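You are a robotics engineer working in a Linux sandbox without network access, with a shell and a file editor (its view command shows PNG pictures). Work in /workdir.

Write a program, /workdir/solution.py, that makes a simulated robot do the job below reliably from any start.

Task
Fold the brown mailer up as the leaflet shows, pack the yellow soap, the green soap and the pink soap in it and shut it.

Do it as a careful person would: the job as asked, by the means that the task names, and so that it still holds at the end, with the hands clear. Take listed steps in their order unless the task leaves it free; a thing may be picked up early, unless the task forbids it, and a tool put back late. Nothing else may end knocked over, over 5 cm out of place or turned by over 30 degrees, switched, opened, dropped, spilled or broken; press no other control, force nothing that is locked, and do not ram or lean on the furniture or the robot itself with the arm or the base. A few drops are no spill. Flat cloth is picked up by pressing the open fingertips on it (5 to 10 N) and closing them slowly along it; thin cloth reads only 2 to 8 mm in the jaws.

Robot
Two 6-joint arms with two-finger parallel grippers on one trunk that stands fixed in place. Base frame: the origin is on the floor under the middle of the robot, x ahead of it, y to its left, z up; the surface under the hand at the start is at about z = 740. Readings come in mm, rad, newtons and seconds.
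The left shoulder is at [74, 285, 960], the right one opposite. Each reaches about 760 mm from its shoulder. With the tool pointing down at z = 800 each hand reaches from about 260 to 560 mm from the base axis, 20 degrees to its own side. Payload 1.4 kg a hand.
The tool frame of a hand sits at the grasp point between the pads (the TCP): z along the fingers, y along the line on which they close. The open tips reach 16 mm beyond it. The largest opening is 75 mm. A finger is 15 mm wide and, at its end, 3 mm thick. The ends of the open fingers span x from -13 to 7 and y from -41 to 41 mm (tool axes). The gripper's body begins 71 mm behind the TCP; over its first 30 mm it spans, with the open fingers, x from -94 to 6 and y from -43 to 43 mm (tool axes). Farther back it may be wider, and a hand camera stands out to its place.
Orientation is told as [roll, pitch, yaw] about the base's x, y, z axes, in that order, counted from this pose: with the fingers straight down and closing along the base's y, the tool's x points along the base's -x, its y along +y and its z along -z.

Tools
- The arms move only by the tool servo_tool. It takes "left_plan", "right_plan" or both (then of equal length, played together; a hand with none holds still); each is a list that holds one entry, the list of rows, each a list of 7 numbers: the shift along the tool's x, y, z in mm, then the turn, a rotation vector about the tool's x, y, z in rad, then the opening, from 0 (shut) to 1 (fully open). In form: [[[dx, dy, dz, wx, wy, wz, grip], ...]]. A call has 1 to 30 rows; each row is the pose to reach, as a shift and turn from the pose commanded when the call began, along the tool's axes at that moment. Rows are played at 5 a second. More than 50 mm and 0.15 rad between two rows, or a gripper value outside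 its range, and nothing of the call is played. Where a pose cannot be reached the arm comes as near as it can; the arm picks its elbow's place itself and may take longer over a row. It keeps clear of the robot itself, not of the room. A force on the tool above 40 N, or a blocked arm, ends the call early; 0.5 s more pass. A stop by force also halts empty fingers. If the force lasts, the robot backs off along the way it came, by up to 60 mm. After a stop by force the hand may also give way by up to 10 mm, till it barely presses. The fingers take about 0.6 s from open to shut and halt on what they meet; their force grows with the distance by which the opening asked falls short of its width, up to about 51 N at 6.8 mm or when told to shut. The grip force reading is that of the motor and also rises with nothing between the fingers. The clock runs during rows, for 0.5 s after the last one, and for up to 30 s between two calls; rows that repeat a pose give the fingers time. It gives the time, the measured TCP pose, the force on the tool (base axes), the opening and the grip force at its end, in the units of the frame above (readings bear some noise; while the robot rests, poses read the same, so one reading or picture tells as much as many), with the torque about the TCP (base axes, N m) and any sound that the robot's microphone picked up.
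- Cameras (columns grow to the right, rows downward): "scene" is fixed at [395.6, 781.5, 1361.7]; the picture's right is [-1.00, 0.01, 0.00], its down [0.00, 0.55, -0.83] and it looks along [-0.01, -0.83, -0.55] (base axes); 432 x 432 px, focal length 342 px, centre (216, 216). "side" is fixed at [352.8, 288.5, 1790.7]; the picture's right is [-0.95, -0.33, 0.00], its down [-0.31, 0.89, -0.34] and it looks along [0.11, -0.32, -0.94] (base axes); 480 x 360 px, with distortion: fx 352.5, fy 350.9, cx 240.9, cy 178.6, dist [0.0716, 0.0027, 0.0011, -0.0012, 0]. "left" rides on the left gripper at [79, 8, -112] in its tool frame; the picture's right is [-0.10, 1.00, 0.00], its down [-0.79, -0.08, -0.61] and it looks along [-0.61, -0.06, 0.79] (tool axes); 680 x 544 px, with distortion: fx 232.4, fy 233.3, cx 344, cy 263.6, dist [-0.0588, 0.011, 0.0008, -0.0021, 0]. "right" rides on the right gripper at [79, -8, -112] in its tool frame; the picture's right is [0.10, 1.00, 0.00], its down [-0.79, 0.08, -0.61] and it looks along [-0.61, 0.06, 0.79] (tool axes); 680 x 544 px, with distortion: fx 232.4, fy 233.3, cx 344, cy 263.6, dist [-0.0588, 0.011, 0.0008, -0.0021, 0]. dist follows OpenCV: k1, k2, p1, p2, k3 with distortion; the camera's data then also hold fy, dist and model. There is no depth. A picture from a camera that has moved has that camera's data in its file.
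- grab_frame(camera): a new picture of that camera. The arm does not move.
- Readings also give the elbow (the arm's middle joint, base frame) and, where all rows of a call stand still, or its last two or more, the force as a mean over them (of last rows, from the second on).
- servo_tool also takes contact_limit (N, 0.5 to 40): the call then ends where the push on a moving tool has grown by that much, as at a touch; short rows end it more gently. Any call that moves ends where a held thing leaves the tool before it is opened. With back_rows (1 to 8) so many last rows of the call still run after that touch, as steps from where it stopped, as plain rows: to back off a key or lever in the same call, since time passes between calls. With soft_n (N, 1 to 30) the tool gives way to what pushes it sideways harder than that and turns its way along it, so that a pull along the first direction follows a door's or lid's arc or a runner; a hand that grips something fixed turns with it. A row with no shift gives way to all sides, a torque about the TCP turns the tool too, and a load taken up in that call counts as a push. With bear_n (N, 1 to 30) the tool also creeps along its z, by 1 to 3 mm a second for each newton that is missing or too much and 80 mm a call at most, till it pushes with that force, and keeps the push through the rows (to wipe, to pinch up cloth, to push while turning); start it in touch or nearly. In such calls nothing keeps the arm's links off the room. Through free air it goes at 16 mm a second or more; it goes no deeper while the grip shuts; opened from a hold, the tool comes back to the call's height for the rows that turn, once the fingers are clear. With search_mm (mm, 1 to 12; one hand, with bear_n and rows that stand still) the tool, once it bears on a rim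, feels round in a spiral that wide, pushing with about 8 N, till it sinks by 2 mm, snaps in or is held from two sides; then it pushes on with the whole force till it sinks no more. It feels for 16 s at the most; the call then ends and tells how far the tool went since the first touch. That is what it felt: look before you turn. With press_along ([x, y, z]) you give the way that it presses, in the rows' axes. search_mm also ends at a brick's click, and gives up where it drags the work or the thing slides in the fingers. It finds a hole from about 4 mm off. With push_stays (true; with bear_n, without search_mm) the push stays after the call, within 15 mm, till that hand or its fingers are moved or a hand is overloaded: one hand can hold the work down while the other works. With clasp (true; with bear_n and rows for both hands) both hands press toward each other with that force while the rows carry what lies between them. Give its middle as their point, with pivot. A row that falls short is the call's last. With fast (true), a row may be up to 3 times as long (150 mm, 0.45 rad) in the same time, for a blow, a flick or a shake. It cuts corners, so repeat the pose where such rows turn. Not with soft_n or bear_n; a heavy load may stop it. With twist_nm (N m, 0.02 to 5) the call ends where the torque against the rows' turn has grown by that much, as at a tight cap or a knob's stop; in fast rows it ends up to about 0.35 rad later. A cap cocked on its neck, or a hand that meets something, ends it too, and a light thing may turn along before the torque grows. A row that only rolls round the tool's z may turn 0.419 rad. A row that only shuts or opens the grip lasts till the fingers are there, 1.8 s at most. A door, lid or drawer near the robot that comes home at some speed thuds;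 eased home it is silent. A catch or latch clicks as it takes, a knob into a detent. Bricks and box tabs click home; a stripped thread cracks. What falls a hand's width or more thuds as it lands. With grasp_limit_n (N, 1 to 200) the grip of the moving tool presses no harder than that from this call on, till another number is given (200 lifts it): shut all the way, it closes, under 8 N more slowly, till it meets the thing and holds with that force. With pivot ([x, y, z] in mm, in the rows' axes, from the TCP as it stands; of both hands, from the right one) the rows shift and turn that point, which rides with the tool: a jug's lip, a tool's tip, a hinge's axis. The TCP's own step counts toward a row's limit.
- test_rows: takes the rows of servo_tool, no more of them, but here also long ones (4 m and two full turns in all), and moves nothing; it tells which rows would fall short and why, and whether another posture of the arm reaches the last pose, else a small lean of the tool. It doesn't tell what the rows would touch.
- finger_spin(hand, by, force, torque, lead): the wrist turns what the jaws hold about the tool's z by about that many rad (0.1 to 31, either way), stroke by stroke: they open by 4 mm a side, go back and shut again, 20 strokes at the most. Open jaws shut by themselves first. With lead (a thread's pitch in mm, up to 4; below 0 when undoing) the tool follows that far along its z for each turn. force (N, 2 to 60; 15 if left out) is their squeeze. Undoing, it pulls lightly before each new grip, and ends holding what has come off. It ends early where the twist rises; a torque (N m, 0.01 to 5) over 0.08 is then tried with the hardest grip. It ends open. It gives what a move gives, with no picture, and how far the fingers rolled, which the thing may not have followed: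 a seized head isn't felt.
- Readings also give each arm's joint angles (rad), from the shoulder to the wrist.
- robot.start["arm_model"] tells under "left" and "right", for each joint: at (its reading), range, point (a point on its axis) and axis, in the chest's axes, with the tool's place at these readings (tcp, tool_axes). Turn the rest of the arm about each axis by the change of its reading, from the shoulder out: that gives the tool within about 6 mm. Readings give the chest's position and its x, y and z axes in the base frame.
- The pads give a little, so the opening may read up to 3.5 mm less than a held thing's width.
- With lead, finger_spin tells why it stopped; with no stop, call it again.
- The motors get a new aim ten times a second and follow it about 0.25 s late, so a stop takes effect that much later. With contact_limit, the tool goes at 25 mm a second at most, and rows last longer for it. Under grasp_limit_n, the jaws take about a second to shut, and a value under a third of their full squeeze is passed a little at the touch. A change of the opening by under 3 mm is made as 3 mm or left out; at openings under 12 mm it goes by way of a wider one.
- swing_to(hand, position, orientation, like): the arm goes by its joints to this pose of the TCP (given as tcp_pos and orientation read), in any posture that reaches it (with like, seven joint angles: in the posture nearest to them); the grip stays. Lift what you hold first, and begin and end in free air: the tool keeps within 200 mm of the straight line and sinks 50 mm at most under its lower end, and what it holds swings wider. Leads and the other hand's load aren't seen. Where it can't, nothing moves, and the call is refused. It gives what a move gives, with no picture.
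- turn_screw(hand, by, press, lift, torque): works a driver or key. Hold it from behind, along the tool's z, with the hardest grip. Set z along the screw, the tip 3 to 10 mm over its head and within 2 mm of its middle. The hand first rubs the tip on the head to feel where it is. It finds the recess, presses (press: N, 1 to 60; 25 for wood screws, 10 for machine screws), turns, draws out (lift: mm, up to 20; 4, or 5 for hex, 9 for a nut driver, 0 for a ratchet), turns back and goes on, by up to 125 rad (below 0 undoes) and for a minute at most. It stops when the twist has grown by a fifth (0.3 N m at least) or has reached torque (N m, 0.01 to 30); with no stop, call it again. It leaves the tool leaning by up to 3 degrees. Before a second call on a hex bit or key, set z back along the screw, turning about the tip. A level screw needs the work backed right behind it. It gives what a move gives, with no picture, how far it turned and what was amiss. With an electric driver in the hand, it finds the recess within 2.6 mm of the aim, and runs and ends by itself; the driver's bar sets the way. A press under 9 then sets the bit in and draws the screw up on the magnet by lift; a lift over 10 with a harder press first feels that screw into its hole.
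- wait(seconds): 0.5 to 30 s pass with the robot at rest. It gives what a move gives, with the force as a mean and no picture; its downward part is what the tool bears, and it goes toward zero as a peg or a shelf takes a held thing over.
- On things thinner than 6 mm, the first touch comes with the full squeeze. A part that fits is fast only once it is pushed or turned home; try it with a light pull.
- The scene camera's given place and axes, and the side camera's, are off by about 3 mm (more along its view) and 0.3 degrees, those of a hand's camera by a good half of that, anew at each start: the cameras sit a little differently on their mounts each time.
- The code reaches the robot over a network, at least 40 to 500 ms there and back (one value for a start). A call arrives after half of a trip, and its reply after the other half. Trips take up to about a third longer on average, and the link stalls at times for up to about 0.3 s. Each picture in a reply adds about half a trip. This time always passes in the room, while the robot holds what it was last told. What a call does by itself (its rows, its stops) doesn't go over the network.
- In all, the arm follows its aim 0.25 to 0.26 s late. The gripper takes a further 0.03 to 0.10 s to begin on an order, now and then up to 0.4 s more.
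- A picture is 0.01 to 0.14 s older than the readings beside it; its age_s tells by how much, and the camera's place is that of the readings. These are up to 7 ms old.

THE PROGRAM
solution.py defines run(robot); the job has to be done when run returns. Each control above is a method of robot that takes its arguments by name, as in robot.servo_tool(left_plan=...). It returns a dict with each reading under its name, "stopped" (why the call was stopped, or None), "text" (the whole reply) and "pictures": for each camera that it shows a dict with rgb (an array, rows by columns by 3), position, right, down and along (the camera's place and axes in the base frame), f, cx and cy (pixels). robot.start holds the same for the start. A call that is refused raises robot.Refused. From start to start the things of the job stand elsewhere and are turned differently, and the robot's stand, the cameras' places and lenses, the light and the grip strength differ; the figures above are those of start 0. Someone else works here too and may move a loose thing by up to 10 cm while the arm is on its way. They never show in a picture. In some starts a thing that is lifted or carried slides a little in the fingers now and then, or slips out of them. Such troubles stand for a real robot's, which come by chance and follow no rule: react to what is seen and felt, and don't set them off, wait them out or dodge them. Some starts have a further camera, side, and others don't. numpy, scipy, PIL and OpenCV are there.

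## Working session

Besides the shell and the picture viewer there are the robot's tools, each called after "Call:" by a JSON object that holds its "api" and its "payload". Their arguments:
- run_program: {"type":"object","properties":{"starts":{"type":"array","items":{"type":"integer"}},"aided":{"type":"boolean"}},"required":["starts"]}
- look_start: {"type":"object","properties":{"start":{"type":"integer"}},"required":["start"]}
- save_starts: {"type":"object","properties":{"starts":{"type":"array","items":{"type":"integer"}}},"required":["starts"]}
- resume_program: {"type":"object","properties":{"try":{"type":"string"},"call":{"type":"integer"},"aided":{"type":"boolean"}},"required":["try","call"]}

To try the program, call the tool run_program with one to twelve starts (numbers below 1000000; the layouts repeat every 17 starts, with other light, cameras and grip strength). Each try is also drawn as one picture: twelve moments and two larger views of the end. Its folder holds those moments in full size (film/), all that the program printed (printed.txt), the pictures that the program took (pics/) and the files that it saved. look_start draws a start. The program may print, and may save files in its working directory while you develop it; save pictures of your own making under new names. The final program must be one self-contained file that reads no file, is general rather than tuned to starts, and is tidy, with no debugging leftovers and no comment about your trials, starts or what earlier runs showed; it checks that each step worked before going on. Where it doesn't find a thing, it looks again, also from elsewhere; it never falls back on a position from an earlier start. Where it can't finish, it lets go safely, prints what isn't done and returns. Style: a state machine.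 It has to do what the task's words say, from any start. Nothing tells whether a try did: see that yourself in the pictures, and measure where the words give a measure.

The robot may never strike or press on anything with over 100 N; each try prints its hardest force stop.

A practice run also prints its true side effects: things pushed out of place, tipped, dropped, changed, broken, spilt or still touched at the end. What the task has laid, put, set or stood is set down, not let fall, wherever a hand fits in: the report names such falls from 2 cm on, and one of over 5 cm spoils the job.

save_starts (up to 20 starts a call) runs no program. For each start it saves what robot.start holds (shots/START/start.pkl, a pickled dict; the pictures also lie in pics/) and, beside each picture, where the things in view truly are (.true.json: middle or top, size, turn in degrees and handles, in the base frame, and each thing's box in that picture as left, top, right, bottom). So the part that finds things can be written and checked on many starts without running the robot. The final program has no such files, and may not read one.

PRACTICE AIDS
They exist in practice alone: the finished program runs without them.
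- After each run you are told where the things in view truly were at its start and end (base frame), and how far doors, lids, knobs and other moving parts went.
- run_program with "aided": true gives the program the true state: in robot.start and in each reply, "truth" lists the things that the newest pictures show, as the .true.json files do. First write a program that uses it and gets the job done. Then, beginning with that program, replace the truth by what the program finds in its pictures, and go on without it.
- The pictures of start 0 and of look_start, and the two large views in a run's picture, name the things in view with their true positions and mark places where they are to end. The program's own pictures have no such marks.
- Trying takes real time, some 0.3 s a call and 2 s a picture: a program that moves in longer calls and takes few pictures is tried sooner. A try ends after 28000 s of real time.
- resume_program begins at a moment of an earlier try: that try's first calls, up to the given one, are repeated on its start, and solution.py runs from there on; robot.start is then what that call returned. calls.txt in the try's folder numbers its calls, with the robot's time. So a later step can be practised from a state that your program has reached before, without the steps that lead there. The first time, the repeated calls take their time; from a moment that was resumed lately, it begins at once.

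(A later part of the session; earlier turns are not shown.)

```bash
cd /workdir; sed -n 314,398p src/p6_job.py; cat dev/stub.py; cat dev/exp3.py; cat dev/sum.sh; cat dev/ed.py
```

```text
    def raise_front_wall(self):
        """One hand tips the blank by its lid, so that the other gets under the front wall; then it pins the floor."""
        side, spot = self.nearer_hand(), tool(vec(14, 14, HALF), vec(-sin(32), sin(3), -cos(32)), vec(cos(59), -sin(59), 0), TIP)
        pin = Way(shifted(spot, z=-1), force=-24 * EZ)

        def on_back(tip, y=0, z=0):
            point = apply(inv(self.model.place) @ self.model.frames[INDEX['lid']], (55, 160, HALF))
            return Way(from_front(apply(about(BACK_CREASE, EX, -tip), point) + (0, y, z), 15, 18), 0)

        def beside(out, z, lean, push=0):
            return at_front_wall(out, z, lean, push, grip=70)

        self.move(BOTH, lambda hand: [beside(128, 110, 10), beside(128, 18, 20)] if hand == side else [on_back(0, -40, 60), on_back(0, -14, 14)])
        self.look(BOTH)
        tip = 13 if self.model.angle('front') < 15 else 0
        self.move(-side, on_back(0), on_back(tip), step=8)
        self.move(side, beside(116, 9, 24), beside(93, 7, 30), step=14)
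        self.move(-side, on_back(0, -10, 10), shifted(spot, z=70), shifted(spot, z=14))
        self.move(BOTH, lambda hand: [beside(93, 7, 30, -1), beside(93, 7, 30, -3.5)] if hand == side
                  else [shifted(spot, z=4), Way(pin.pose, force=pin.force - 3.5 * EY)], step=7)
        self.model.expect('front', max(self.model.angle('front'), 24), 11)
        self.look(side, free=False)
        if self.model.angle('front') > 9:
            self.fold_flap(side, pin, 'front', at_front_wall, WALL_Y, 64, 6, 30, 7)
        self.rise(BOTH, 110)
        for hand in BOTH:  # the floor bends the ears back a little
            self.model.expect(('front_ear', hand), -12, 8)

    def fold_front_ear(self, side):
        """One hand holds the front wall upright, and the other pushes an ear round."""
        ear, wall = ('front_ear', side), self.model.angle('front')
        self.move(-side, on_front_wall(90, 80), on_front_wall(wall, 40), grip=32)
        self.look(-side)
        self.move(-side, on_front_wall(wall), step=15)
        self.jaws(-side, 0)
        self.move(-side, on_front_wall(91))
        self.carry_home(-side)
        self.move(-side, Way(self.held(-side), force=-10 * EZ))
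        self.model.expect('front', 91, 3)
        first = min(self.model.angle(ear), 60) - 28
        self.move(side, at_front_ear(first, z=110), at_front_ear(first, z=74), grip=0)
        self.look(side, slid=5)
        self.move(side, at_front_ear(first), *(at_front_ear(a, np.interp(a, (-20, 150), (0, 4)))
                                               for a in np.linspace(first, 144, 14)), step=14)
        self.arms.wait(5)
        self.move(side, at_front_ear(125, 1), at_front_ear(95), at_front_ear(75), at_front_ear(75, z=100), step=20)
        self.model.expect(ear, 85, 25)
        self.let_go(-side, distance=60)

    # ---- side walls

    def hold_back_wall(self, side):
        """Takes the back wall by an ear, and stands it nearly upright."""
        def grip(angle):
            return on_back_ear(angle, angle - 42, 17, 36)

        now = self.model.angle('back')
        self.move(side, backed(on_back_ear(now, 15, 17, 36), 60), backed(on_back_ear(now, 6, 17, 36), 36), grip=34)
        self.look(side)
        now = self.model.angle('back')
        self.move(side, grip(now), step=15)
        self.jaws(side, 0)
        self.carry_home(side)
        self.move(side, *(shifted(grip(angle), z=-1) for angle in np.linspace(now, 84, 7)), step=14)
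        self.model.expect('back', 82, 6)
        self.look(side, slid=5, free=False)

    def hold_side_wall(self, side):
        self.move(side, roller((78, 110), grip=34, y=-35), roller((78, 76), grip=34, y=-22))
        self.look(side)
        self.move(side, roller((78, 30), grip=34), step=20)
        self.jaws(side, 0)
        self.carry_home(side)

    def roll_side_wall(self, side):
        """One hand tips the mailer; the other gets under the side strip, and rolls it over the ears."""
        first = not self.model.locked
        (self.hold_back_wall if first else self.hold_side_wall)(-side)
        self.move(side, roller((250, 100), 40, 10), roller((250, 45), 40, 10))
        self.look(side, slid=5)
        holding = self.held(-side)
        self.move(-side, about(FLOOR_EDGE, EY, 14) @ holding, step=12)
        self.move(side, roller((245, 22), 40, 10), roller((205, 18), 40, 10), step=20)
        self.move(-side, Way(holding, force=-8 * EZ), step=12)
import sys; sys.path.insert(0,'/workdir/dev')
import harness
def run(robot): harness.run(robot)
from harness import *
def go(s):
    self=s
    def click_home(side):
        s.opts['trace']=['X']; s.state='X'
        for squeeze in (8,14):
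            log('squeeze',squeeze)
            s.move(side, roller((90, 22), grip=12), hold=1, grasp_limit_n=200)
            s.move(side, s.held(side), grip=0, hold=3, grasp_limit_n=squeeze)
            for i in range(4):
                s.move(side, shifted(s.held(side), z=-4), step=4, may_stop=True); log('      ',{k:round(v,1) for k,v in s.robot.true.items() if k[0] in('top','inner','outer') and k[1]==side}.values(), s.arms.reply[SIDE_NAME[side]+'_grip_force'])
                if 'heard: click' in s.arms.heard: raise SystemExit
            s.jaws(side,16,grasp_limit_n=200)
        raise SystemExit
    s.click_home=click_home; s.arms.heard=''
    s.roll_side_wall(-1)
#!/bin/bash
# usage: sum.sh RUN [full]  - short story of each start
for d in /workdir/runs/$1_start*; do echo "--- $(basename $d)"
if [ -n "$2" ]; then cat $d/log.txt; else
python3 - $d <<'PY'
import sys,re
L=open(sys.argv[1]+'/log.txt').read().split('\n'); out=''
for l in L:
    if l.startswith('=='):
        m=re.match(r'== (\w+) \[(.*)\] call (\d+)',l); out+=f" {''.join(w[0]+w[1].lower() for w in m[1].split('_'))}{m[2].strip(chr(39))[:2].replace('1','R').replace('-R','L')}@{m[3]}"
    elif l.startswith('     >'):
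        if not any(k in l for k in ('was asked','force on the tool changed','held thing left','heard: click')): out+=' |'+l[7:110]+'|'
    elif re.match(r'  \w+ +v\d+',l):
        ag=min(map(int,re.search(r' ag([-\d/]+)',l)[1].split('/'))); bad=[w for w in l.split() if re.search(r'=-?\d+~',w) and abs(int(w.split('=')[1].split('~')[0])-int(w.split('~')[1]))>8]
        tilt=re.search(r'tilt(\d+)',l)
        if ag<42 or bad or (tilt and int(tilt[1])>3): out+=f" [{re.search(r'v[0-9]+',l)[0]} ag{ag} {' '.join(bad)} {tilt[0] if tilt else ''}]"
    elif not l.startswith('  ') or l.startswith(('  !!','   box','  File','    ')) and not l.startswith('     L'): out+=' '+l.strip()[:230]
print(out.strip())
PY
fi; done
"""ed(part, start_marker, end_marker, new) replaces from start_marker up to (not including) end_marker; rep(part, old, new)."""
import glob
def _p(n): return glob.glob(f'/workdir/src/p{n}_*.py')[0]
def ed(n,a,b,new):
    s=open(_p(n)).read(); assert s.count(a)==1,(s.count(a),a); i=s.index(a); j=s.index(b,i+1) if b else len(s); open(_p(n),'w').write(s[:i]+new+s[j:])
def rep(n,old,new,count=1):
    s=open(_p(n)).read(); assert s.count(old)==count,(s.count(old),old); open(_p(n),'w').write(s.replace(old,new))
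```

```bash
cd /workdir; cat src/p1_geometry.py src/p2_mailer.py
```

```text
"""Folds a roll-end mailer from its flat blank, packs three soaps in it and shuts it.

The program is a state machine (class Job). It keeps a model of the mailer (its place on the mat and
the angle of each crease) and fits that model to the hand cameras' pictures. The next state is chosen
from what the model shows, so a step that did not take is done again.

Lengths are in mm, forces in newtons, and angles in degrees unless a name or a docstring says rad.
"""
import copy
import re
from collections import Counter, namedtuple
from enum import Enum

import cv2
import numpy as np
from scipy.ndimage import gaussian_filter1d
from scipy.optimize import least_squares
from scipy.spatial import ConvexHull
from scipy.spatial.transform import Rotation

# ---------------------------------------------------------------------------------------- geometry

EX, EY, EZ = np.eye(3)
TOOL_DOWN = np.diag([-1.0, 1.0, -1.0])
TABLE = 740.0
rad, deg, norm = np.radians, np.degrees, np.linalg.norm


def vec(*values):
    return np.array(values, float)


def unit(v):
    return np.asarray(v, float) / norm(v)


def sin(angle):
    return np.sin(rad(angle))


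def cos(angle):
    return np.cos(rad(angle))


def rotv(w):
    """The rotation matrix of a rotation vector in rad."""
    return cv2.Rodrigues(np.asarray(w, float).reshape(3))[0]


def logr(R):
    """The rotation vector in rad of a rotation matrix."""
    return Rotation.from_matrix(R).as_rotvec()


def turn(axis, angle):
    return rotv(np.asarray(axis, float) * rad(angle))


def pose(R=None, p=(0, 0, 0)):
    T = np.eye(4)
    if R is not None:
        T[:3, :3] = R
    T[:3, 3] = p
    return T


def inv(T):
    return pose(T[:3, :3].T, -T[:3, :3].T @ T[:3, 3])


def apply(T, points):
    return np.asarray(points, float) @ T[:3, :3].T + T[:3, 3]


def about(point, axis, angle):
    """The turn about an axis through a point."""
    R = turn(axis, angle)
    return pose(R, point - R @ np.asarray(point, float))


def shifted(T, x=0, y=0, z=0):
    return pose(None, (x, y, z)) @ T


def backed(T, distance):
    """A tool pose drawn back along its fingers."""
    return T @ pose(None, (0, 0, -distance))


def between(A, B, t):
    return pose(A[:3, :3] @ rotv(t * logr(A[:3, :3].T @ B[:3, :3])), A[:3, 3] + t * (B[:3, 3] - A[:3, 3]))


def apart(A, B):
    """The distance and the angle between two poses."""
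    return norm(A[:3, 3] - B[:3, 3]), deg(norm(logr(A[:3, :3].T @ B[:3, :3])))


def yaw_of(T):
    return deg(np.arctan2(T[1, 0], T[0, 0]))


def carried(before, after):
    """The slide and the turn about z that take two points to where they are afterwards."""
    (ax, ay, _), (bx, by, _) = before[1] - before[0], after[1] - after[0]
    R = rotv(EZ * (np.arctan2(by, bx) - np.arctan2(ay, ax)))
    return pose(R, after.mean(0) - R @ before.mean(0))


def orthonormal(M):
    U, _, V = np.linalg.svd(M)
    return U @ V


def tool(point, z, x, at=(0, 0, 0)):
    """The tool pose with these axes that has its own point `at` on `point`."""
    z = unit(z)
    x = unit(x - (np.asarray(x, float) @ z) * z)
    R = np.c_[x, np.cross(z, x), z]
    return pose(R, point - R @ np.asarray(at, float))


# -------------------------------------------------------------------------------------------- arms

RIGHT, LEFT = 1, -1
BOTH = (RIGHT, LEFT)
SIDE_NAME = {RIGHT: 'right', LEFT: 'left'}
JOINT_LOW = vec(-2.58, -1.53, 0.035, -1.535, 0.035, -2.059)
JOINT_HIGH = vec(3.02, 2.06, 3.05, 1.535, 3.106, 2.059)
JOINT_STIFFNESS = vec(330, 600, 400, 25, 13, 14) * 1000  # N mm per rad
JOINT_LAG = rad(vec(0.08, 0.2, 0.18, 0.62, 0.55, 0.6))  # how far friction makes each joint trail
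WRIST = vec(-44, 0, -166.3)  # in the tool's frame
WIDEST = 75.0


def arm_angles(side, T):
    """The joint angles in rad for a tool pose, and the least margin in degrees to a joint's end."""
    x, z = T[:3, 0], T[:3, 2]
    wrist = apply(T, WRIST) - vec(60, -300 * side, 960)
    azimuth = np.arctan2(wrist[1], wrist[0])
    radial, across = vec(np.cos(azimuth), np.sin(azimuth), 0), vec(-np.sin(azimuth), np.cos(azimuth), 0)
    last = unit(vec(z @ radial, z[2]))
    out, high = np.hypot(wrist[0], wrist[1]) - 20 - 74 * last[0], wrist[2] - 74 * last[1]
    upper, lower, kink = 264.0, np.hypot(245, 60), np.arctan2(60, 245)
    far = np.clip(np.hypot(out, high), 60, upper + lower - 0.01)
    q2 = np.pi / 2 - np.arctan2(high, out) - np.arccos((upper ** 2 + far ** 2 - lower ** 2) / (2 * upper * far))
    q3 = np.pi + kink - np.arccos((upper ** 2 + lower ** 2 - far ** 2) / (2 * upper * lower))
    q4 = (1.5 * np.pi - q2 - q3 - np.arctan2(last[1], last[0])) % (2 * np.pi) - np.pi
    normal = last[1] * radial - last[0] * EZ
    roll = np.arctan2(np.cross(normal, x) @ z, normal @ x)
    q = vec(side * azimuth, q2, q3, q4, np.pi / 2 - side * np.arcsin(np.clip(z @ across, -1, 1)), side * roll)
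    return q, deg(min((q - JOINT_LOW).min(), (JOINT_HIGH - q).min(), q3 - kink - 0.05))


def arm_links(side, q):
    """The tool's pose at these joint angles, and the places of the elbow, the forearm's end and the wrist."""
    radial = vec(np.cos(q[0]), side * np.sin(q[0]), 0)

    def way(angle):
        return np.cos(angle) * radial + np.sin(angle) * EZ

    a1, a2, a3 = np.pi / 2 - np.cumsum(q[1:4])
    elbow = vec(60, -300 * side, 960) + 20 * radial + 264 * way(a1)
    knee = elbow + 245 * way(a2) + 60 * way(a2 + np.pi / 2)
    wrist = knee + 74 * way(a3)
    z = np.sin(q[4]) * way(a3) + side * np.cos(q[4]) * np.cross(EZ, radial)
    return tool(wrist, z, rotv(z * side * q[5]) @ -way(a3 + np.pi / 2), WRIST), elbow, knee, wrist


def arm_bent(side, T, change):
    """The tool's pose when the joints turn by `change` (rad) from where they are at T."""
    q = arm_angles(side, T)[0]
    return arm_links(side, q + change)[0] @ inv(arm_links(side, q)[0]) @ T


def arm_rates(side, T, point):
    """For a radian at each joint, how far this point of the tool moves, and about what axis the tool turns."""
    q = arm_angles(side, T)[0]
    here, *nudged = (arm_links(side, q + step)[0] for step in 0.001 * np.eye(7, 6, -1))
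    return (np.array([apply(N, point) - apply(here, point) for N in nudged]) * 1000,
            np.array([logr(N[:3, :3] @ here[:3, :3].T) for N in nudged]) * 1000)


def arm_give(side, T, force, point):
    """How far (rad) the soft joints must be overdriven for this point of the tool to push with this force."""
    return arm_rates(side, T, point)[0] @ force / JOINT_STIFFNESS


def within_reach(side, T):
    """The pose with the same grasp point, leaned as far as the joints' ends make it."""
    for _ in range(8):
        q = arm_angles(side, T)[0]
        allowed = np.clip(q, JOINT_LOW + 0.03, JOINT_HIGH - 0.03)
        if norm(q - allowed) < 0.002:
            break
        T = pose(arm_links(side, allowed)[0][:3, :3], T[:3, 3])
    return T


def on_the_way(side, A, B, t):
    """A pose between A and B: the grasp point goes straight, and a wide turn goes the way that the joints allow."""
    T = between(A, B, t)
    if t < 1 and apart(A, B)[1] > 40:
        qa, qb = arm_angles(side, A)[0], arm_angles(side, B)[0]
        T[:3, :3] = arm_links(side, qa + t * (qb - qa))[0][:3, :3]
    return T


def ease(side, T):
    """The least of the arm's joint margin (degrees) and its gap (mm) to the plate that carries the arms."""
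    q, margin = arm_angles(side, T)
    _, _, knee, wrist = arm_links(side, q)
    motor = wrist + 66 * unit(np.cross(np.cross(EZ, wrist - vec(60, -300 * side, 0)), knee - wrist))
    balls = np.array([knee, wrist, motor, *apply(T, [(88, -8 * side, -118), (-72, 45, -66), (-72, -45, -66)])])
    gaps = norm(np.maximum(np.abs(balls - (0, 0, 866)) - (146, 420, 26), 0), axis=1) - (53, 37, 37, 21, 22, 22)
    return min(margin, gaps.min())


def hand_parts(width):
    """Convex pieces of a gripper as corner points in its tool frame; the last one is the camera's boom."""
    def box(xs, ys, zs):
        return np.array([(x, y, z) for x in xs for y in ys for z in zs], float)

    parts = []
    for s in (-1, 1):
        w = s * width / 2
        neck = box((-25.5, 6.8), (w, w + 7.2 * s), [-12])
        parts += [np.vstack([box((-3.5, 6.5), (w, w + 2.2 * s), [16.5]), box((-13, 6.6), (w, w + 4 * s), [6]), neck]),
                  np.vstack([neck, box((-55, 7), (w, w + 22 * s), [-47]), box((-62, 7), (w, w + 24 * s), [-60])]),
                  np.vstack([box((-55, -50), (w, w + 20 * s), [-46]), box((-94, -50), (w, w + 22 * s), (-58, -72))]),
                  box((-94, 7), (w - 30 * s, w + 25 * s), (-59, -73))]
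    barrel = np.array([(31 * cos(a) - 44, 31 * sin(a), z) for a in range(0, 360, 30) for z in (-92, -215)])
    return parts + [box((-94, 7), (-44, 44), (-72, -92)), barrel, box((-20, 90), (-14, 14), (-124, -100))]


# ------------------------------------------------------------------------------- the mailer's model
# The mailer's frame has its origin in the middle of the floor panel, x to the right and y toward the lid.

HALF = 1.5  # half the card's thickness
WALL_Y = 51.5  # where the front and back walls are hinged
EAR_X = 95.0
LID_LENGTH = 99.3
WALL_HEIGHT = 63.3


def blank_panels():
    """Each panel of the flat blank: its parent, a point on its crease, the crease's axis and its outline."""
    def whole(half):
        return half + [(-x, y) for x, y in reversed(half)]

    tuck = [(83, 214.1), (83, 251), (81.3, 259.4), (76.6, 266.6), (69.4, 271.3), (61, 273)]
    front = [(95, -51.5), (95, -115.5), (12, -115.5), (10, -109), (5, -104.8)]
    ear = [(95, 55.5), (139, 55.5), (143.2, 60), (143.2, 97), (117.5, 111.5), (95, 112.8)]
    wing = [(86.5, 117.7), (95, 118.7), (103, 121.3), (112, 126.5), (122, 135), (132, 147), (141, 160),
            (141, 189.5), (86.5, 209)]
    panels = {'floor': (None, (0, 0), (0, 0), whole([(98.3, -51.5), (98.3, 51.5)])),
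              'front': ('floor', (0, -51.5), (-1, 0), whole(front)),
              'back': ('floor', (0, 51.5), (1, 0), whole([(95, 51.5), (95, 114.8)])),
              'lid': ('back', (0, 114.8), (1, 0), whole([(86.5, 114.8), (86.5, 214.1)])),
              'tuck': ('lid', (0, 214.1), (1, 0), whole(tuck))}
    for side in (LEFT, RIGHT):
        strips = {'outer': [(98.3, 53.4), (161.3, 53.4)], 'top': [(161.3, 49.4), (168.1, 49.2)],
                  'inner': [(168.1, 49.2), (230.5, 46.6)]}
        flaps = [('front_ear', 'front', [(x, -y) for x, y in ear]), ('back_ear', 'back', ear), ('wing', 'lid', wing)]
        flaps += [(name, parent, strips[name] + [(x, -y) for x, y in reversed(strips[name])])
                  for name, parent in (('outer', 'floor'), ('top', ('outer', side)), ('inner', ('top', side)))]
        for name, parent, outline in flaps:
            panels[name, side] = (parent, (side * outline[0][0], 0), (0, -side), [(side * x, y) for x, y in outline])
    return panels


PANELS = blank_panels()
INDEX = {name: i for i, name in enumerate(PANELS)}
PARENT = [INDEX.get(panel[0], -1) for panel in PANELS.values()]
PIVOT = np.array([(*panel[1], 0) for panel in PANELS.values()], float)
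AXIS = np.array([(*panel[2], 0) for panel in PANELS.values()], float)
OUTLINE = [np.array([(x, y, 0) for x, y in panel[3]], float) for panel in PANELS.values()]
COUNT = len(PANELS)


def carried_by():
    """A table that tells whether crease j moves panel i."""
    table = np.eye(COUNT, dtype=bool)
    for i in range(1, COUNT):
        table[i] |= table[PARENT[i]]
    return table


def panel_atlas():
    """The panel's number at each half millimetre of the flat blank, and 255 beside it."""
    atlas = np.full((840, 1000), 255, np.uint8)
    for i, outline in enumerate(OUTLINE):
        cv2.fillPoly(atlas, [np.round((outline[:, :2] + (250, 130)) * 32).astype(np.int32)], i, shift=4)
    return atlas


MOVES, ATLAS = carried_by(), panel_atlas()


def panel_at(points):
    column = np.clip(np.round((points[..., 0] + 250) * 2), 0, 999).astype(int)
    row = np.clip(np.round((points[..., 1] + 130) * 2), 0, 839).astype(int)
    return ATLAS[row, column]


def rim_samples(step=4.0):
    """Points along the panels' rims: place, outward normal, panel, and the panel beyond (the same at a cut edge)."""
    rows = []
    for i, outline in enumerate(OUTLINE):
        for a, b in zip(outline, np.roll(outline, -1, 0)):
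            n = max(1, round(norm(b - a) / step))
            out = np.cross(unit(b - a), EZ)
            if panel_at((a + b) / 2 - out) != i:
                out = -out
            for t in (np.arange(n) + 0.5) / n:
                point = a + t * (b - a)
                j = int(panel_at(point + 1.2 * out))
                if j != PARENT[i]:
                    rows.append((*point, *out, i, j if j != 255 and PARENT[j] == i else i))
    for side in BOTH:  # the slots in the floor that take the tabs
        for y in (-7, -2.4, 2.4, 7):
            rows += [(side * 89.2, y, 0, side, 0, 0, 0, 0), (side * 94.2, y, 0, -side, 0, 0, 0, 0)]
    rows = np.array(rows)
    return rows[:, :3], rows[:, 3:6], rows[:, 6].astype(int), rows[:, 7].astype(int)


RIM_POINT, RIM_OUT, RIM_PANEL, RIM_NEXT = rim_samples()


def panel_frames(place, angles):
    """For each panel, the pose that takes it from the flat blank to where it is."""
    frames = [place]
    for i in range(1, COUNT):
        frames.append(frames[PARENT[i]] @ about(PIVOT[i], AXIS[i], angles[i]))
    return np.array(frames)


def cast(frames, eye, points):
    """Where each ray from the eye through a point meets each panel (1 at the point, inf for a miss)."""
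    R = frames[:, :3, :3]
    origin = np.einsum('kji,kj->ki', R, eye - frames[:, :3, 3])
    ray = (points - eye) @ R
    t = -origin[:, None, 2] / np.where(np.abs(ray[..., 2]) < 1e-9, 1e-9, ray[..., 2])
    hit = panel_at(origin[:, None] + t[..., None] * ray) == np.arange(COUNT)[:, None]
    return np.where(hit & (t > 0), t, np.inf)


def on_table(x, y, yaw=-90.0, z=TABLE + HALF):
    return pose(turn(EZ, yaw), (x, y, z))
```

```bash
cd /workdir; cat src/p3_sight.py
```

```text
# ---------------------------------------------------------------------------------------- pictures

SOAP_SIZE = vec(42, 64, 17)
SOAP_CORNERS = np.array([(x, y, z) for x in (-0.5, 0.5) for y in (-0.5, 0.5) for z in (0, 1)]) * SOAP_SIZE
SOAP_HUES = {'yellow': (33, 75, 0.33), 'green': (90, 175, 0.2), 'pink': (300, 372, 0.17)}  # and the least saturation


class View:
    """A picture and its camera. `place` is the camera's pose, and `side` names the hand that carries it."""

    def __init__(self, picture, side=None):
        self.side = side
        self.place = pose(orthonormal(np.array([picture[k] for k in ('right', 'down', 'along')]).T), picture['position'])
        self.focal = vec(picture['f'], picture.get('fy', picture['f']))
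        self.centre = vec(picture['cx'], picture['cy'])
        self.lens = np.array(picture.get('dist', np.zeros(5)), float)
        self.colour = cv2.GaussianBlur(picture['rgb'].astype(np.float32), (0, 0), 0.6)
        self.hidden = np.zeros(self.colour.shape[:2], np.uint8)
        red, green, blue = np.moveaxis(self.colour, 2, 0)
        self.hue, saturation, value = np.moveaxis(cv2.cvtColor(self.colour / 255, cv2.COLOR_RGB2HSV), 2, 0)
        self.saturation = saturation * (value > 0.1)
        total = red + blue + 12
        self.mat = (blue - red > 0.07 * total) & (green - blue < 0.03 * total)
        self.card = (self.hue > 15) & (self.hue < 62) & (self.saturation > 0.2)
        self.pale = (saturation < 0.25) & (value > 0.15) & ~self.mat

    @property
    def eye(self):
        return self.place[:3, 3]

    def coloured(self, name):
        """Where the picture has a soap's colour."""
        low, high, least = SOAP_HUES[name]
        return ((self.hue - low) % 360 < high - low) & (self.saturation > least) & (self.hidden == 0)

    def depth(self, points):
        return (points - self.eye) @ self.place[:3, 2]

    def project(self, points):
        seen = (points - self.eye) @ self.place[:3, :3]
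        x, y = np.moveaxis(seen[..., :2] / np.maximum(seen[..., 2:], 1e-3), -1, 0)
        k1, k2, p1, p2, k3 = self.lens
        r2 = np.minimum(x * x + y * y, 9)
        k = 1 + r2 * (k1 + r2 * (k2 + r2 * k3))
        bent = [x * k + 2 * p1 * x * y + p2 * (r2 + 2 * x * x), y * k + p1 * (r2 + 2 * y * y) + 2 * p2 * x * y]
        return np.stack(bent, -1) * self.focal + self.centre

    def spread_out(self, mask, grid):
        """A mask of the picture as it lies on these points."""
        ahead = self.depth(grid) > 0.45 * norm(grid - self.eye, axis=-1)
        return sample(mask.astype(np.float32), self.project(grid)) * ahead

    def flatten(self, pixels):
        """Pixels as points of the plane one unit in front of the camera."""
        matrix = np.array([(self.focal[0], 0, self.centre[0]), (0, self.focal[1], self.centre[1]), (0, 0, 1)])
        pixels = np.asarray(pixels, float).reshape(-1, 1, 2)
        return cv2.undistortPointsIter(pixels, matrix, self.lens, None, None, (3, 20, 1e-6)).reshape(-1, 2)

    def on_plane(self, pixels, height):
        rays = np.insert(self.flatten(pixels), 2, 1, axis=1) @ self.place[:3, :3].T
        return self.eye + rays * ((height - self.eye[2]) / np.minimum(rays[:, 2:], -0.01))

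    def hide(self, solids):
        """Marks what these convex solids cover as not seen."""
        layer = np.zeros_like(self.hidden)
        for corners in solids:
            corners = corners[self.depth(corners) > 5]
            if len(corners) > 2:
                pixels = np.clip(self.project(corners), -2000, 3000).astype(np.int32)
                cv2.fillConvexPoly(layer, cv2.convexHull(pixels), 1)
        self.hidden |= cv2.dilate(layer, np.ones((5, 5), np.uint8))
        for mask in (self.mat, self.card, self.pale):
            mask &= self.hidden == 0

    def gradient(self, points, normals):
        """How far each point's image moves along its normal for a millimetre along each axis."""
        moved = self.project(points + 0.1 * np.eye(3)[:, None]) - self.project(points)
        return 10 * (moved * normals).sum(2).T

    def normals(self, points, along, out):
        """Where edges lie in the picture, their normals there (toward `out`), and the pixels to a millimetre."""
        pixels = self.project(points)
        tangent = self.project(points + along) - pixels
        scale = norm(tangent, axis=1)
        normals = tangent[:, ::-1] * (1, -1) / np.maximum(scale, 1e-6)[:, None]
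        return pixels, normals * np.sign(dots(self.project(points + 0.2 * out) - pixels, normals))[:, None], scale


def dots(a, b):
    return (a * b).sum(-1)


def sample(image, pixels, outside=0):
    pixels = pixels.astype(np.float32)
    return cv2.remap(image, pixels[..., 0], pixels[..., 1], cv2.INTER_LINEAR, borderValue=outside)


def nominal_mount(side):
    axes = [(0.0977 * side, -0.787, -0.6092), (0.9952, 0.0771 * side, 0.0598 * side), (0, -0.6122, 0.7907)]
    return pose(orthonormal(np.array(axes)), (79, -8 * side, -112))


def find_mount(view, width):
    """The hand camera's pose on its gripper, from the outline of the open fingers; and the share of that seen."""
    outer_z, inner_z = np.arange(12, -45, -4.0), np.arange(10, -22, -4.0)
    outer_y = np.interp(-outer_z, (-12, 8, 12, 44), (2.88, 6.45, 7.25, 20.66))
    inner_x = (-9.2, -12.9, -16.3, -19.1, -21.7, -24.1, -26.5, -29.4)
    edges = []
    for s in (-1, 1):
        y = s * width / 2 - 0.2
        edges += [((6.8, y + s * thick, z), (0, s * slope, 1), (0, s, 0))
                  for z, thick, slope in zip(outer_z, outer_y, np.gradient(outer_y, outer_z))]
        edges += [((x, y, z), (0.8, 0, 1), -EX) for x, z in zip(inner_x, inner_z)]
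        edges += [((6.3, y + s * 1.1, 15.4), EY, EZ)] * 2
    points, along, out = np.moveaxis(np.array(edges, float), 1, 0)
    view.place, shift = nominal_mount(view.side), np.zeros(3)
    for reach in (7, 4, 2):
        pixels, normals, _ = view.normals(points, along / 2, out)
        steps = np.arange(-reach - 2, reach + 2.01, 0.1)
        light = sample(view.colour.sum(2), pixels[:, None] + normals[:, None] * steps[:, None])
        rise = gaussian_filter1d(light, 6, axis=1, order=1)[:, 20:-20] * 10
        offset, clarity = steps[20:-20][rise.argmax(1)], np.clip(rise.max(1) / 40, 0, 1) ** 2
        J, change = -view.gradient(points, normals), np.zeros(3)
        for softness in (3, 2, 1, 0.5, 0.5):
            weight = clarity / (1 + ((offset - J @ change) / softness) ** 2)
            change = np.linalg.solve(J.T * weight @ J + 0.02 * np.eye(3), J.T @ (weight * offset) - 0.02 * shift)
        shift += change
        view.place = shifted(view.place, *change)
    return view.place, weight.mean()


def mesh(xs, ys, z):
    return np.stack(np.meshgrid(xs, ys, [z], indexing='ij'), -1)[:, :, 0]


def mean_under(image, stencil):
    return cv2.filter2D(image, -1, (stencil / stencil.sum()).astype(np.float32), borderType=cv2.BORDER_CONSTANT)


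def find_blank(views):
    """The flat blank's pose from any pictures of the table, and how well it fits (1 at best)."""
    grid = mesh(np.arange(-100, 1000, 4.0), np.arange(-600, 600, 4.0), TABLE + 2)
    card = sum(view.spread_out(view.card, grid) for view in views)
    mat = sum(view.spread_out(view.mat, grid) for view in views)
    card, mat = (card, mat) / np.maximum(card + mat, 1)
    stencil, found = mesh(*[np.arange(-312, 313, 4.0)] * 2, 0), []
    for yaw in range(-180, 180, 4):
        inside = (panel_at(stencil @ turn(EZ, yaw)) != 255).astype(np.float32)
        ring = cv2.dilate(inside, np.ones((9, 9))) - inside
        score = mean_under(card - 2 * mat, inside) + mean_under(mat - card, ring)
        best = np.unravel_index(score.argmax(), score.shape)
        found.append((on_table(*grid[best][:2], yaw), score[best] / 2))
    return max(found, key=lambda item: item[1])


def on_mat(views, x, y, half_x, half_y):
    """The share of the table round (x, y) that some picture shows as bare mat."""
    grid = mesh(x + np.arange(-half_x, half_x + 1, 5), y + np.arange(-half_y, half_y + 1, 5), TABLE)
    return np.max([view.spread_out(view.mat, grid) for view in views], axis=0).mean()


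def both_ways(soap):
    return soap, soap @ pose(turn(EZ, 180))


def in_mailer(place, points):
    return (np.abs(apply(inv(place), points)[..., :2]) < (EAR_X, WALL_Y)).all(-1)


def spot_soap(view, name, place):
    """The likeliest pose for a soap on the mat or in the mailer at `place`, and how well it fits (1 at best).

    A soap is known by its two coloured ends and the pale label between them.
    """
    grid = mesh(np.arange(180, 760, 3.0), np.arange(-560, 560, 3.0), TABLE + SOAP_SIZE[2])
    ends, label, mat = (view.spread_out(mask, grid) for mask in (view.coloured(name), view.pale, view.mat))
    mat = np.maximum(mat, in_mailer(place, grid))
    stencil, found = mesh(*[np.arange(-60, 61, 3.0)] * 2, 0), []
    for yaw in range(-180, 0, 10):
        x, y, _ = np.moveaxis(stencil @ turn(EZ, yaw), -1, 0)
        score = mean_under(label * (1 - ends), (np.abs(x) < 19) & (np.abs(y) < 17))
        for end in (-27, 27):
            score *= mean_under(ends, (np.abs(x) < 19) & (np.abs(y - end) < 4))
        ring = np.abs(np.maximum(np.abs(x) - 21, np.abs(y) - 32) - 12) < 6
        score = np.cbrt(np.abs(score)) * np.minimum(1, 0.2 + 2 * mean_under(mat, ring))
        best = np.unravel_index(score.argmax(), score.shape)
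        found.append((on_table(*grid[best][:2], yaw, TABLE), score[best]))
    return max(found, key=lambda item: item[1])


def fit_soap(view, guess):
    """A soap's pose (origin under its middle, y pointing away), from where its outline meets the mat."""
    near = np.zeros_like(view.hidden)
    cv2.fillConvexPoly(near, cv2.convexHull(view.project(apply(guess, SOAP_CORNERS * (1.3, 1.2, 1.2))).astype(np.int32)), 1)
    body = cv2.morphologyEx((~view.mat).astype(np.uint8), cv2.MORPH_OPEN, np.ones((3, 3))) & near
    rims = cv2.findContours(body, cv2.RETR_EXTERNAL, cv2.CHAIN_APPROX_NONE)[0]
    rim = max(rims, key=len, default=np.zeros((0, 1, 2), int))[:, 0]
    rim = rim[cv2.dilate(view.mat.astype(np.uint8), np.ones((3, 3)))[rim[:, 1], rim[:, 0]] > 0]
    if len(rim) < 20:
        return guess
    flat, distance, to_camera = view.flatten(rim[::1 + len(rim) // 100]), norm(guess[:3, 3] - view.eye), inv(view.place)

    def place(x):
        return pose(rotv(vec(x[4], x[5], 0) * 0.02) @ rotv(EZ * x[2] * 0.02) @ guess[:3, :3], guess[:3, 3] + x[[0, 1, 3]])

    def misfit(x):
        corners = apply(to_camera @ place(x), SOAP_CORNERS)
        sides = ConvexHull(corners[:, :2] / corners[:, 2:]).equations
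        doubt = (5, 5, 5, 3, 0.5, 0.5) if view.side else (5, 5, 5, 0.1, 0.02, 0.02)
        return np.r_[(flat @ sides[:, :2].T + sides[:, 2]).max(1) * distance, x / doubt]

    soap = place(least_squares(misfit, np.zeros(6), loss='soft_l1', max_nfev=30).x)
    return max(both_ways(soap), key=lambda way: way[0, 1])


def find_soaps(view, names, place):
    """The poses of those of the named soaps that a picture shows."""
    spots = {name: spot_soap(view, name, place) for name in names}
    return {name: fit_soap(view, guess) for name, (guess, fit) in spots.items() if fit > 0.68}


# ------------------------------------------------------------------------------ following the mailer

Edges = namedtuple('Edges', 'panel point pixel normal offset weight')


def visible_rim(view, frames, shown):
    """Of the rim samples in `shown`, those that a camera should see: cut edges, and creases that are bent.

    Returns their panels, places, pixels, normals and scales, whether card lies beyond them, and
    whether the picture is sure to get darker across them.
    """
    own, other = frames[RIM_PANEL], frames[RIM_NEXT]
    point = np.einsum('nij,nj->ni', own[:, :3, :3], RIM_POINT) + own[:, :3, 3]
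    out, onward = (np.einsum('nij,nj->ni', frame[:, :3, :3], RIM_OUT) for frame in (own, other))
    along, distance = np.cross(own[:, :3, 2], out), norm(view.eye - point, axis=1)
    sight = (view.eye - point) / distance[:, None]
    facing, other_facing = dots(own[:, :3, 2], sight), dots(other[:, :3, 2], sight)
    face, other_face = own[:, :3, 2] * np.sign(facing)[:, None], other[:, :3, 2] * np.sign(other_facing)[:, None]
    crease, bend = RIM_NEXT != RIM_PANEL, dots(out, onward)
    outline = crease & (facing * other_facing < 0)
    in_front = outline & (dots(onward, face) > 0)  # the panel beyond the crease hides this one
    face[in_front], facing[in_front], out[in_front] = other_face[in_front], other_facing[in_front], -onward[in_front]
    both_seen, brow = crease & ~outline, np.cross(along, sight)
    brow *= (np.sign(dots(brow, out)) / np.maximum(norm(brow, axis=1), 0.01))[:, None]
    mitre = (face + other_face) / np.clip(1 + dots(face, other_face), 1, 2)[:, None]
    point = point + HALF * np.where(outline[:, None], brow, np.where(both_seen[:, None], mitre, face))

    def hits(points):
        t = cast(frames, view.eye, points)
        t[RIM_PANEL, np.arange(len(points))] = t[RIM_NEXT, np.arange(len(points))] = np.inf
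        return t.min(0)

    pixel, normal, scale = view.normals(point, along, out)
    good = shown & (hits(point) > 1 - 1 / distance) & (np.abs(facing) > 0.12) & (scale > 0.12)
    good &= (view.depth(point) > 0.4 * distance) & (pixel > 3).all(1) & (pixel + 4 < view.hidden.shape[::-1]).all(1)
    good &= ~crease | np.where(outline, bend < cos(12), (bend < cos(30)) & (np.abs(other_facing) > 0.2) & (RIM_PANEL != 0))
    on_card = np.isfinite(hits(point + 5 * out)) | both_seen | ((RIM_PANEL == 0) & ~crease)
    cut_shows = ~crease & (dots(out, sight) * view.focal[0] / distance * 2 * HALF > 0.8)
    return [a[good] for a in (RIM_PANEL, point, pixel, normal, scale, on_card, cut_shows)]


def find_edges(view, frames, shown, reach):
    """For each visible edge of the model, the four likeliest edges of the picture within `reach` pixels."""
    panel, point, pixel, normal, scale, on_card, cut_shows = visible_rim(view, frames, shown)
    if not len(panel):
        return Edges(panel, point, pixel, normal, np.zeros((0, 4)), np.zeros((0, 4)))
    steps = np.arange(-reach - 4, reach + 4.01, 0.5)
    line = pixel[:, None] + normal[:, None] * steps[:, None]
    aside = (normal[:, ::-1] * (-1, 1) * np.clip(scale, 0.6, 2)[:, None])[:, None]
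    colour = sum(sample(view.colour, line + k * aside) for k in (-1, 0, 1)) / 3
    red, blue = colour[..., 0], colour[..., 2]
    warmth = (red - blue) / (red + blue + 20)
    level = np.maximum(red[:, 3:-13], red[:, 13:-3]) + 25
    drop, chill = (-2 * gaussian_filter1d(tone, 1.2, axis=1, order=1)[:, 8:-8] / level
                   for tone in (red - 0.35 * blue, 0.55 * (red - blue)))
    to_mat = np.clip((0.02 - np.minimum(warmth[:, 13:-3], warmth[:, 16:])) / 0.08, 0, 1)
    score = np.where(on_card[:, None], np.where(cut_shows[:, None], drop, 0.7 * np.abs(drop)),
                     np.maximum(drop, chill) * (0.4 + 1.6 * to_mat))
    score = score * np.clip((warmth[:, 3:-13] - 0.03) / 0.08, 0, 1)
    free = cv2.dilate(sample(view.hidden, line, 1), np.ones((1, 9)))[:, 8:-8] == 0
    peak = np.zeros_like(free)
    peak[:, 1:-1] = (score[:, 1:-1] >= score[:, :-2]) & (score[:, 1:-1] > score[:, 2:])
    score = np.sqrt(np.clip(score / 0.15, 0, 1)) * (free & peak & (score > 0.02))
    best, seen = np.argsort(-score, axis=1)[:, :4], free[:, free.shape[1] // 2]
    return Edges(*(a[seen] for a in (panel, point, pixel, normal, steps[8:-8][best], np.take_along_axis(score, best, 1))))


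def cover(view, frames):
    """The areas in square mm of card and of mat in the picture where the model has card."""
    mask = np.zeros(view.hidden[::4, ::4].shape, np.uint8)
    for frame, outline in zip(frames, OUTLINE):
        corners = apply(frame, outline)
        corners = corners[view.depth(corners) > 0.3 * norm(corners - view.eye, axis=1)]
        if len(corners) > 2:
            cv2.fillPoly(mask, [np.round(view.project(corners) * 4).astype(np.int32)], 1, shift=4)
    mask = cv2.erode(mask, np.ones((2, 2))) > 0
    cell = (4 * norm(frames[0, :3, 3] - view.eye) / view.focal[0]) ** 2
    return view.card[::4, ::4][mask].sum() * cell, view.mat[::4, ::4][mask].sum() * cell


class Model:
    """What is known of the mailer and of the hands' true places, with its covariance.

    The state holds the mailer's place and its turn about x, y and z, the creases' angles, and for each
    arm two errors of its readings: one that stays (an offset at each joint, and a shift of the whole arm),
    and one that comes and goes as the arm moves (a shift and a turn in the tool's frame).
    """

    CREASES = slice(6, 6 + COUNT)
    STEADY = {RIGHT: np.arange(9) + 6 + COUNT, LEFT: np.arange(9) + 15 + COUNT}
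    PASSING = {RIGHT: np.arange(6) + 24 + COUNT, LEFT: np.arange(6) + 30 + COUNT}
    STEADY_SD, PASSING_SD = vec(0.6, 0.6, 0.9, 3.5, 3, 3.5, 4, 4, 4), vec(2, 2, 1.6, 0.6, 0.6, 0.5)

    def __init__(self, place):
        self.state = np.zeros(36 + COUNT)
        self.spread = np.diag(np.r_[np.ones(6 + COUNT), [*self.STEADY_SD] * 2, [*self.PASSING_SD] * 2] ** 2)
        for side in BOTH:  # in mid reach, the shift about cancels what the offsets do to the fingertips
            tie = np.eye(len(self.state))
            moves = arm_rates(side, pose(TOOL_DOWN, (400, -200 * side, 820)), np.zeros(3))[0]
            tie[np.ix_(self.STEADY[side][6:], self.STEADY[side][:6])] = -rad(moves.T)
            self.spread = tie @ self.spread @ tie.T
        self.spread[6, 6] = 1e-6
        self.first_spread = self.spread.copy()
        self.shown = np.ones(len(RIM_POINT), bool)
        self.locked = {}
        self.agreement, self.score, self.strain = {}, 0.0, 0.0
        self.put(place, 5, 2)
        self.loosen(0, 0.5)

    def copy(self):
        return copy.deepcopy(self)

    @property
    def place(self):
        return pose(rotv(rad(vec(*self.state[3:5], 0))) @ turn(EZ, self.state[5]), self.state[:3])

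    @property
    def frames(self):
        return panel_frames(self.place, self.state[self.CREASES])

    def angle(self, name):
        return self.state[6 + INDEX[name]]

    def doubt(self, name):
        return np.sqrt(self.spread[6 + INDEX[name], 6 + INDEX[name]])

    def errors(self, side):
        steady, passing = self.state[self.STEADY[side]], self.state[self.PASSING[side]]
        return pose(None, steady[6:]), rad(steady[:6]), pose(rotv(rad(passing[3:])), passing[:3])

    def truly(self, side, reading):
        """Where a tool truly is that reads this pose."""
        shift, offsets, passing = self.errors(side)
        return shift @ arm_bent(side, reading, offsets) @ passing

    def as_read(self, side, T):
        """What a tool reads that is truly at this pose."""
        shift, offsets, passing = self.errors(side)
        return arm_bent(side, inv(shift) @ T @ inv(passing), -offsets)

    def reset(self, index, value, sd):
        self.state[index], self.spread[index], self.spread[:, index] = value, 0, 0
        self.spread[index, index] = np.square(sd)

    def expect(self, name, angle, sd=6):
        self.reset(6 + INDEX[name], angle, sd)

    def put(self, place, shift_sd, turn_sd):
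        self.reset([0, 1, 5], (*place[:2, 3], yaw_of(place)), (shift_sd, shift_sd, turn_sd))

    def lock(self, side):
        """A side wall has clicked home: its creases stay as they are, and its ears are out of sight."""
        self.locked |= {'front': 90, 'back': 90, ('front_ear', side): 91, ('back_ear', side): 91,
                        ('outer', side): 89.6, ('top', side): 81.5, ('inner', side): 98.5}
        for ear in (INDEX['front_ear', side], INDEX['back_ear', side]):
            self.shown &= (RIM_PANEL != ear) & (RIM_NEXT != ear)
        self.loosen(0, 0.5)

    def cover_floor(self):
        """Soaps hide the foot of the walls from within."""
        self.shown &= ((RIM_PANEL != 0) | (RIM_NEXT != 0)) & (np.abs(RIM_POINT[:, 0]) < 212)

    def hand_moved(self, side, amount):
        """The passing error fades, and a new one takes its place; `amount` is about 1 for a long move."""
        index, kept = self.PASSING[side], np.exp(-amount)
        self.state[index] *= kept
        self.spread[index] *= kept
        self.spread[:, index] *= kept
        self.spread[index, index] += (1 - kept ** 2) * self.PASSING_SD ** 2

    def loosen(self, slid, tipped):
        """Allows for what may have happened since the last look: a slide in mm, and a tilt in degrees."""
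        index = [0, 1, 5]
        self.spread[index, index] += vec(slid, slid, 0.4 * slid) ** 2
        self.reset([2, 3, 4], (TABLE + HALF, 0, 0), (1.2 * tipped, tipped, tipped))
        index = np.arange(7, 6 + COUNT)
        self.spread[index, index] += np.clip(36 - self.spread[index, index], 0, 2.25)
        for name, angle in self.locked.items():
            self.expect(name, angle, 1)
        for side in BOTH:
            self.hand_moved(side, 0.02)
            self.unlearn(side, 0.004)

    def unlearn(self, side, share):
        """Doubts a hand's steady error again, by this share of the doubt that there was at first."""
        block = np.ix_(self.STEADY[side], self.STEADY[side])
        self.spread[block] += share * self.first_spread[block]

    def aim(self, view):
        """Puts a hand's camera where the model has it."""
        view.place = self.truly(view.side, view.reading) @ view.mount

    def jacobian(self, view, frames, edges):
        """How the edges move across the picture, in pixels for a unit of each part of the state."""
        pull, J = view.gradient(edges.point, edges.normal), np.zeros((len(edges.point), len(self.state)))
        axes = np.einsum('kij,kj->ki', frames[:, :3, :3], AXIS)
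        pivots = np.einsum('kij,kj->ki', frames[:, :3, :3], PIVOT) + frames[:, :3, 3]
        hand = self.truly(view.side, view.reading)
        moves, turns = arm_rates(view.side, view.reading, np.zeros(3))
        twist = np.cross(edges.point - hand[:3, 3], pull)
        J[:, :3], J[:, 3:6] = pull, rad(np.cross(edges.point - self.state[:3], pull))
        J[:, self.CREASES] = rad(dots(np.cross(edges.point[:, None] - pivots, pull[:, None]), axes)) * MOVES[edges.panel]
        J[:, self.STEADY[view.side]] = -np.hstack([rad(pull @ moves.T + twist @ turns.T), pull])
        J[:, self.PASSING[view.side]] = -np.hstack([pull @ hand[:3, :3], rad(twist) @ hand[:3, :3]])
        return J

    def fitted(self, views, reaches, start=None):
        """The model after these pictures: fitted to their edges from `start`, within ever fewer pixels."""
        new, certainty = self.copy(), np.linalg.inv(self.spread)
        new.state = (self.state if start is None else start).copy()
        for reach in reaches:
            frames, rows = new.frames, []
            for view in views:
                new.aim(view)
                edges = find_edges(view, frames, self.shown, reach)
                rows.append((new.jacobian(view, frames, edges), edges.offset, edges.weight))
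            J, offset, weight = (np.vstack(part) for part in zip(*rows))
            change = np.zeros(len(self.state))
            for width in np.geomspace(0.7 * reach, max(0.8, 0.2 * reach), 6):
                likeness = weight * np.exp(-0.5 * ((offset - (J @ change)[:, None]) / width) ** 2)
                share = weight * likeness / (likeness.sum(1, keepdims=True) + 0.15) / max(4, width ** 2)
                new.spread = np.linalg.inv(J.T * share.sum(1) @ J + certainty)
                change = new.spread @ (J.T @ dots(share, offset) + certainty @ (self.state - new.state))
            new.state += change
        new.judge(views)
        strain = new.state - self.state
        new.strain = strain @ certainty @ strain
        new.score -= 0.5 * new.strain
        return new

    def judge(self, views):
        """Scores the model against pictures, by its edges and by the card and the mat under its outline."""
        frames, self.agreement, self.score = self.frames, {}, 0.0
        for view in views:
            self.aim(view)
            edges = find_edges(view, frames, self.shown, 3)
            found, sought = (edges.weight * (np.abs(edges.offset) <= 1.5)).max(1, initial=0).sum(), len(edges.panel)
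            card, mat = cover(view, frames)
            self.score += found - 0.35 * sought + (card - 2 * mat) / 400
            self.agreement[view.side] = found / (sought + 10) - 2 * mat / (card + mat + 1)

    def updated(self, views):
        """The best fit to these pictures, tried from several places and from several angles of each doubtful crease."""
        def better(best, start, reaches=(10, 6, 4, 3)):
            return max(best, self.fitted(views, reaches, start), key=lambda model: model.score)

        best = better(self.fitted(views, (24, 16, 10, 6, 4, 3)), self.state)
        for i in (0, 1, 5):
            for sign in (-1.6, 1.6):
                best = better(best, self.state + sign * self.spread[i] / np.sqrt(self.spread[i, i]))
        for name, i in INDEX.items():
            if self.doubt(name) > 8:
                step = 6 if name in ('back', 'lid') else 14
                for angle in self.angle(name) + np.arange(-2.2 * self.doubt(name), 2.2 * self.doubt(name), step):
                    if -30 < angle < 175 and abs(angle - best.angle(name)) > step / 2:
                        best = better(best, np.where(np.arange(len(self.state)) == 6 + i, angle, best.state))
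        return better(best, best.state, (6, 4, 3))

    def strayed(self, views, side):
        """The best fit to these pictures if one hand may be unusually far from its reading."""
        wide, index = self.copy(), self.PASSING[side]
        wide.spread[index, index] += (5 * self.PASSING_SD) ** 2
        wide.unlearn(side, 0.3)
        starts = [wide.state + sign * wide.spread[i] / np.sqrt(wide.spread[i, i]) for i in index[:5] for sign in (-2, 2)]
        return max((wide.fitted(views, (24, 16, 10, 6, 4, 3), start) for start in starts), key=lambda model: model.score)

    def moved(self, views):
        """The best fit to these pictures if the mailer may have been moved by as much as 12 cm."""
        for view in views:
            self.aim(view)
        frames, centre = inv(self.place) @ self.frames, self.state[[0, 1, 5]]

        def covered(spot):
            return sum(np.dot(cover(view, on_table(*spot) @ frames), (1, -1)) for view in views)

        spots = [centre + (x, y, yaw) for x in range(-120, 121, 30) for y in range(-120, 121, 30) for yaw in (-24, 0, 24)]
        fits = []
        for spot in sorted(spots, key=covered)[-3:]:
            for size in (1, 1, 0.5, 0.5, 0.25, 0.25):
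                spot = max([spot, *(spot + size * np.vstack([np.eye(3), -np.eye(3)]) * (16, 16, 9))], key=covered)
            moved = self.copy()
            moved.put(on_table(*spot), 10, 5)
            fits.append(moved.updated(views))
        return max(fits, key=lambda model: model.score)
```

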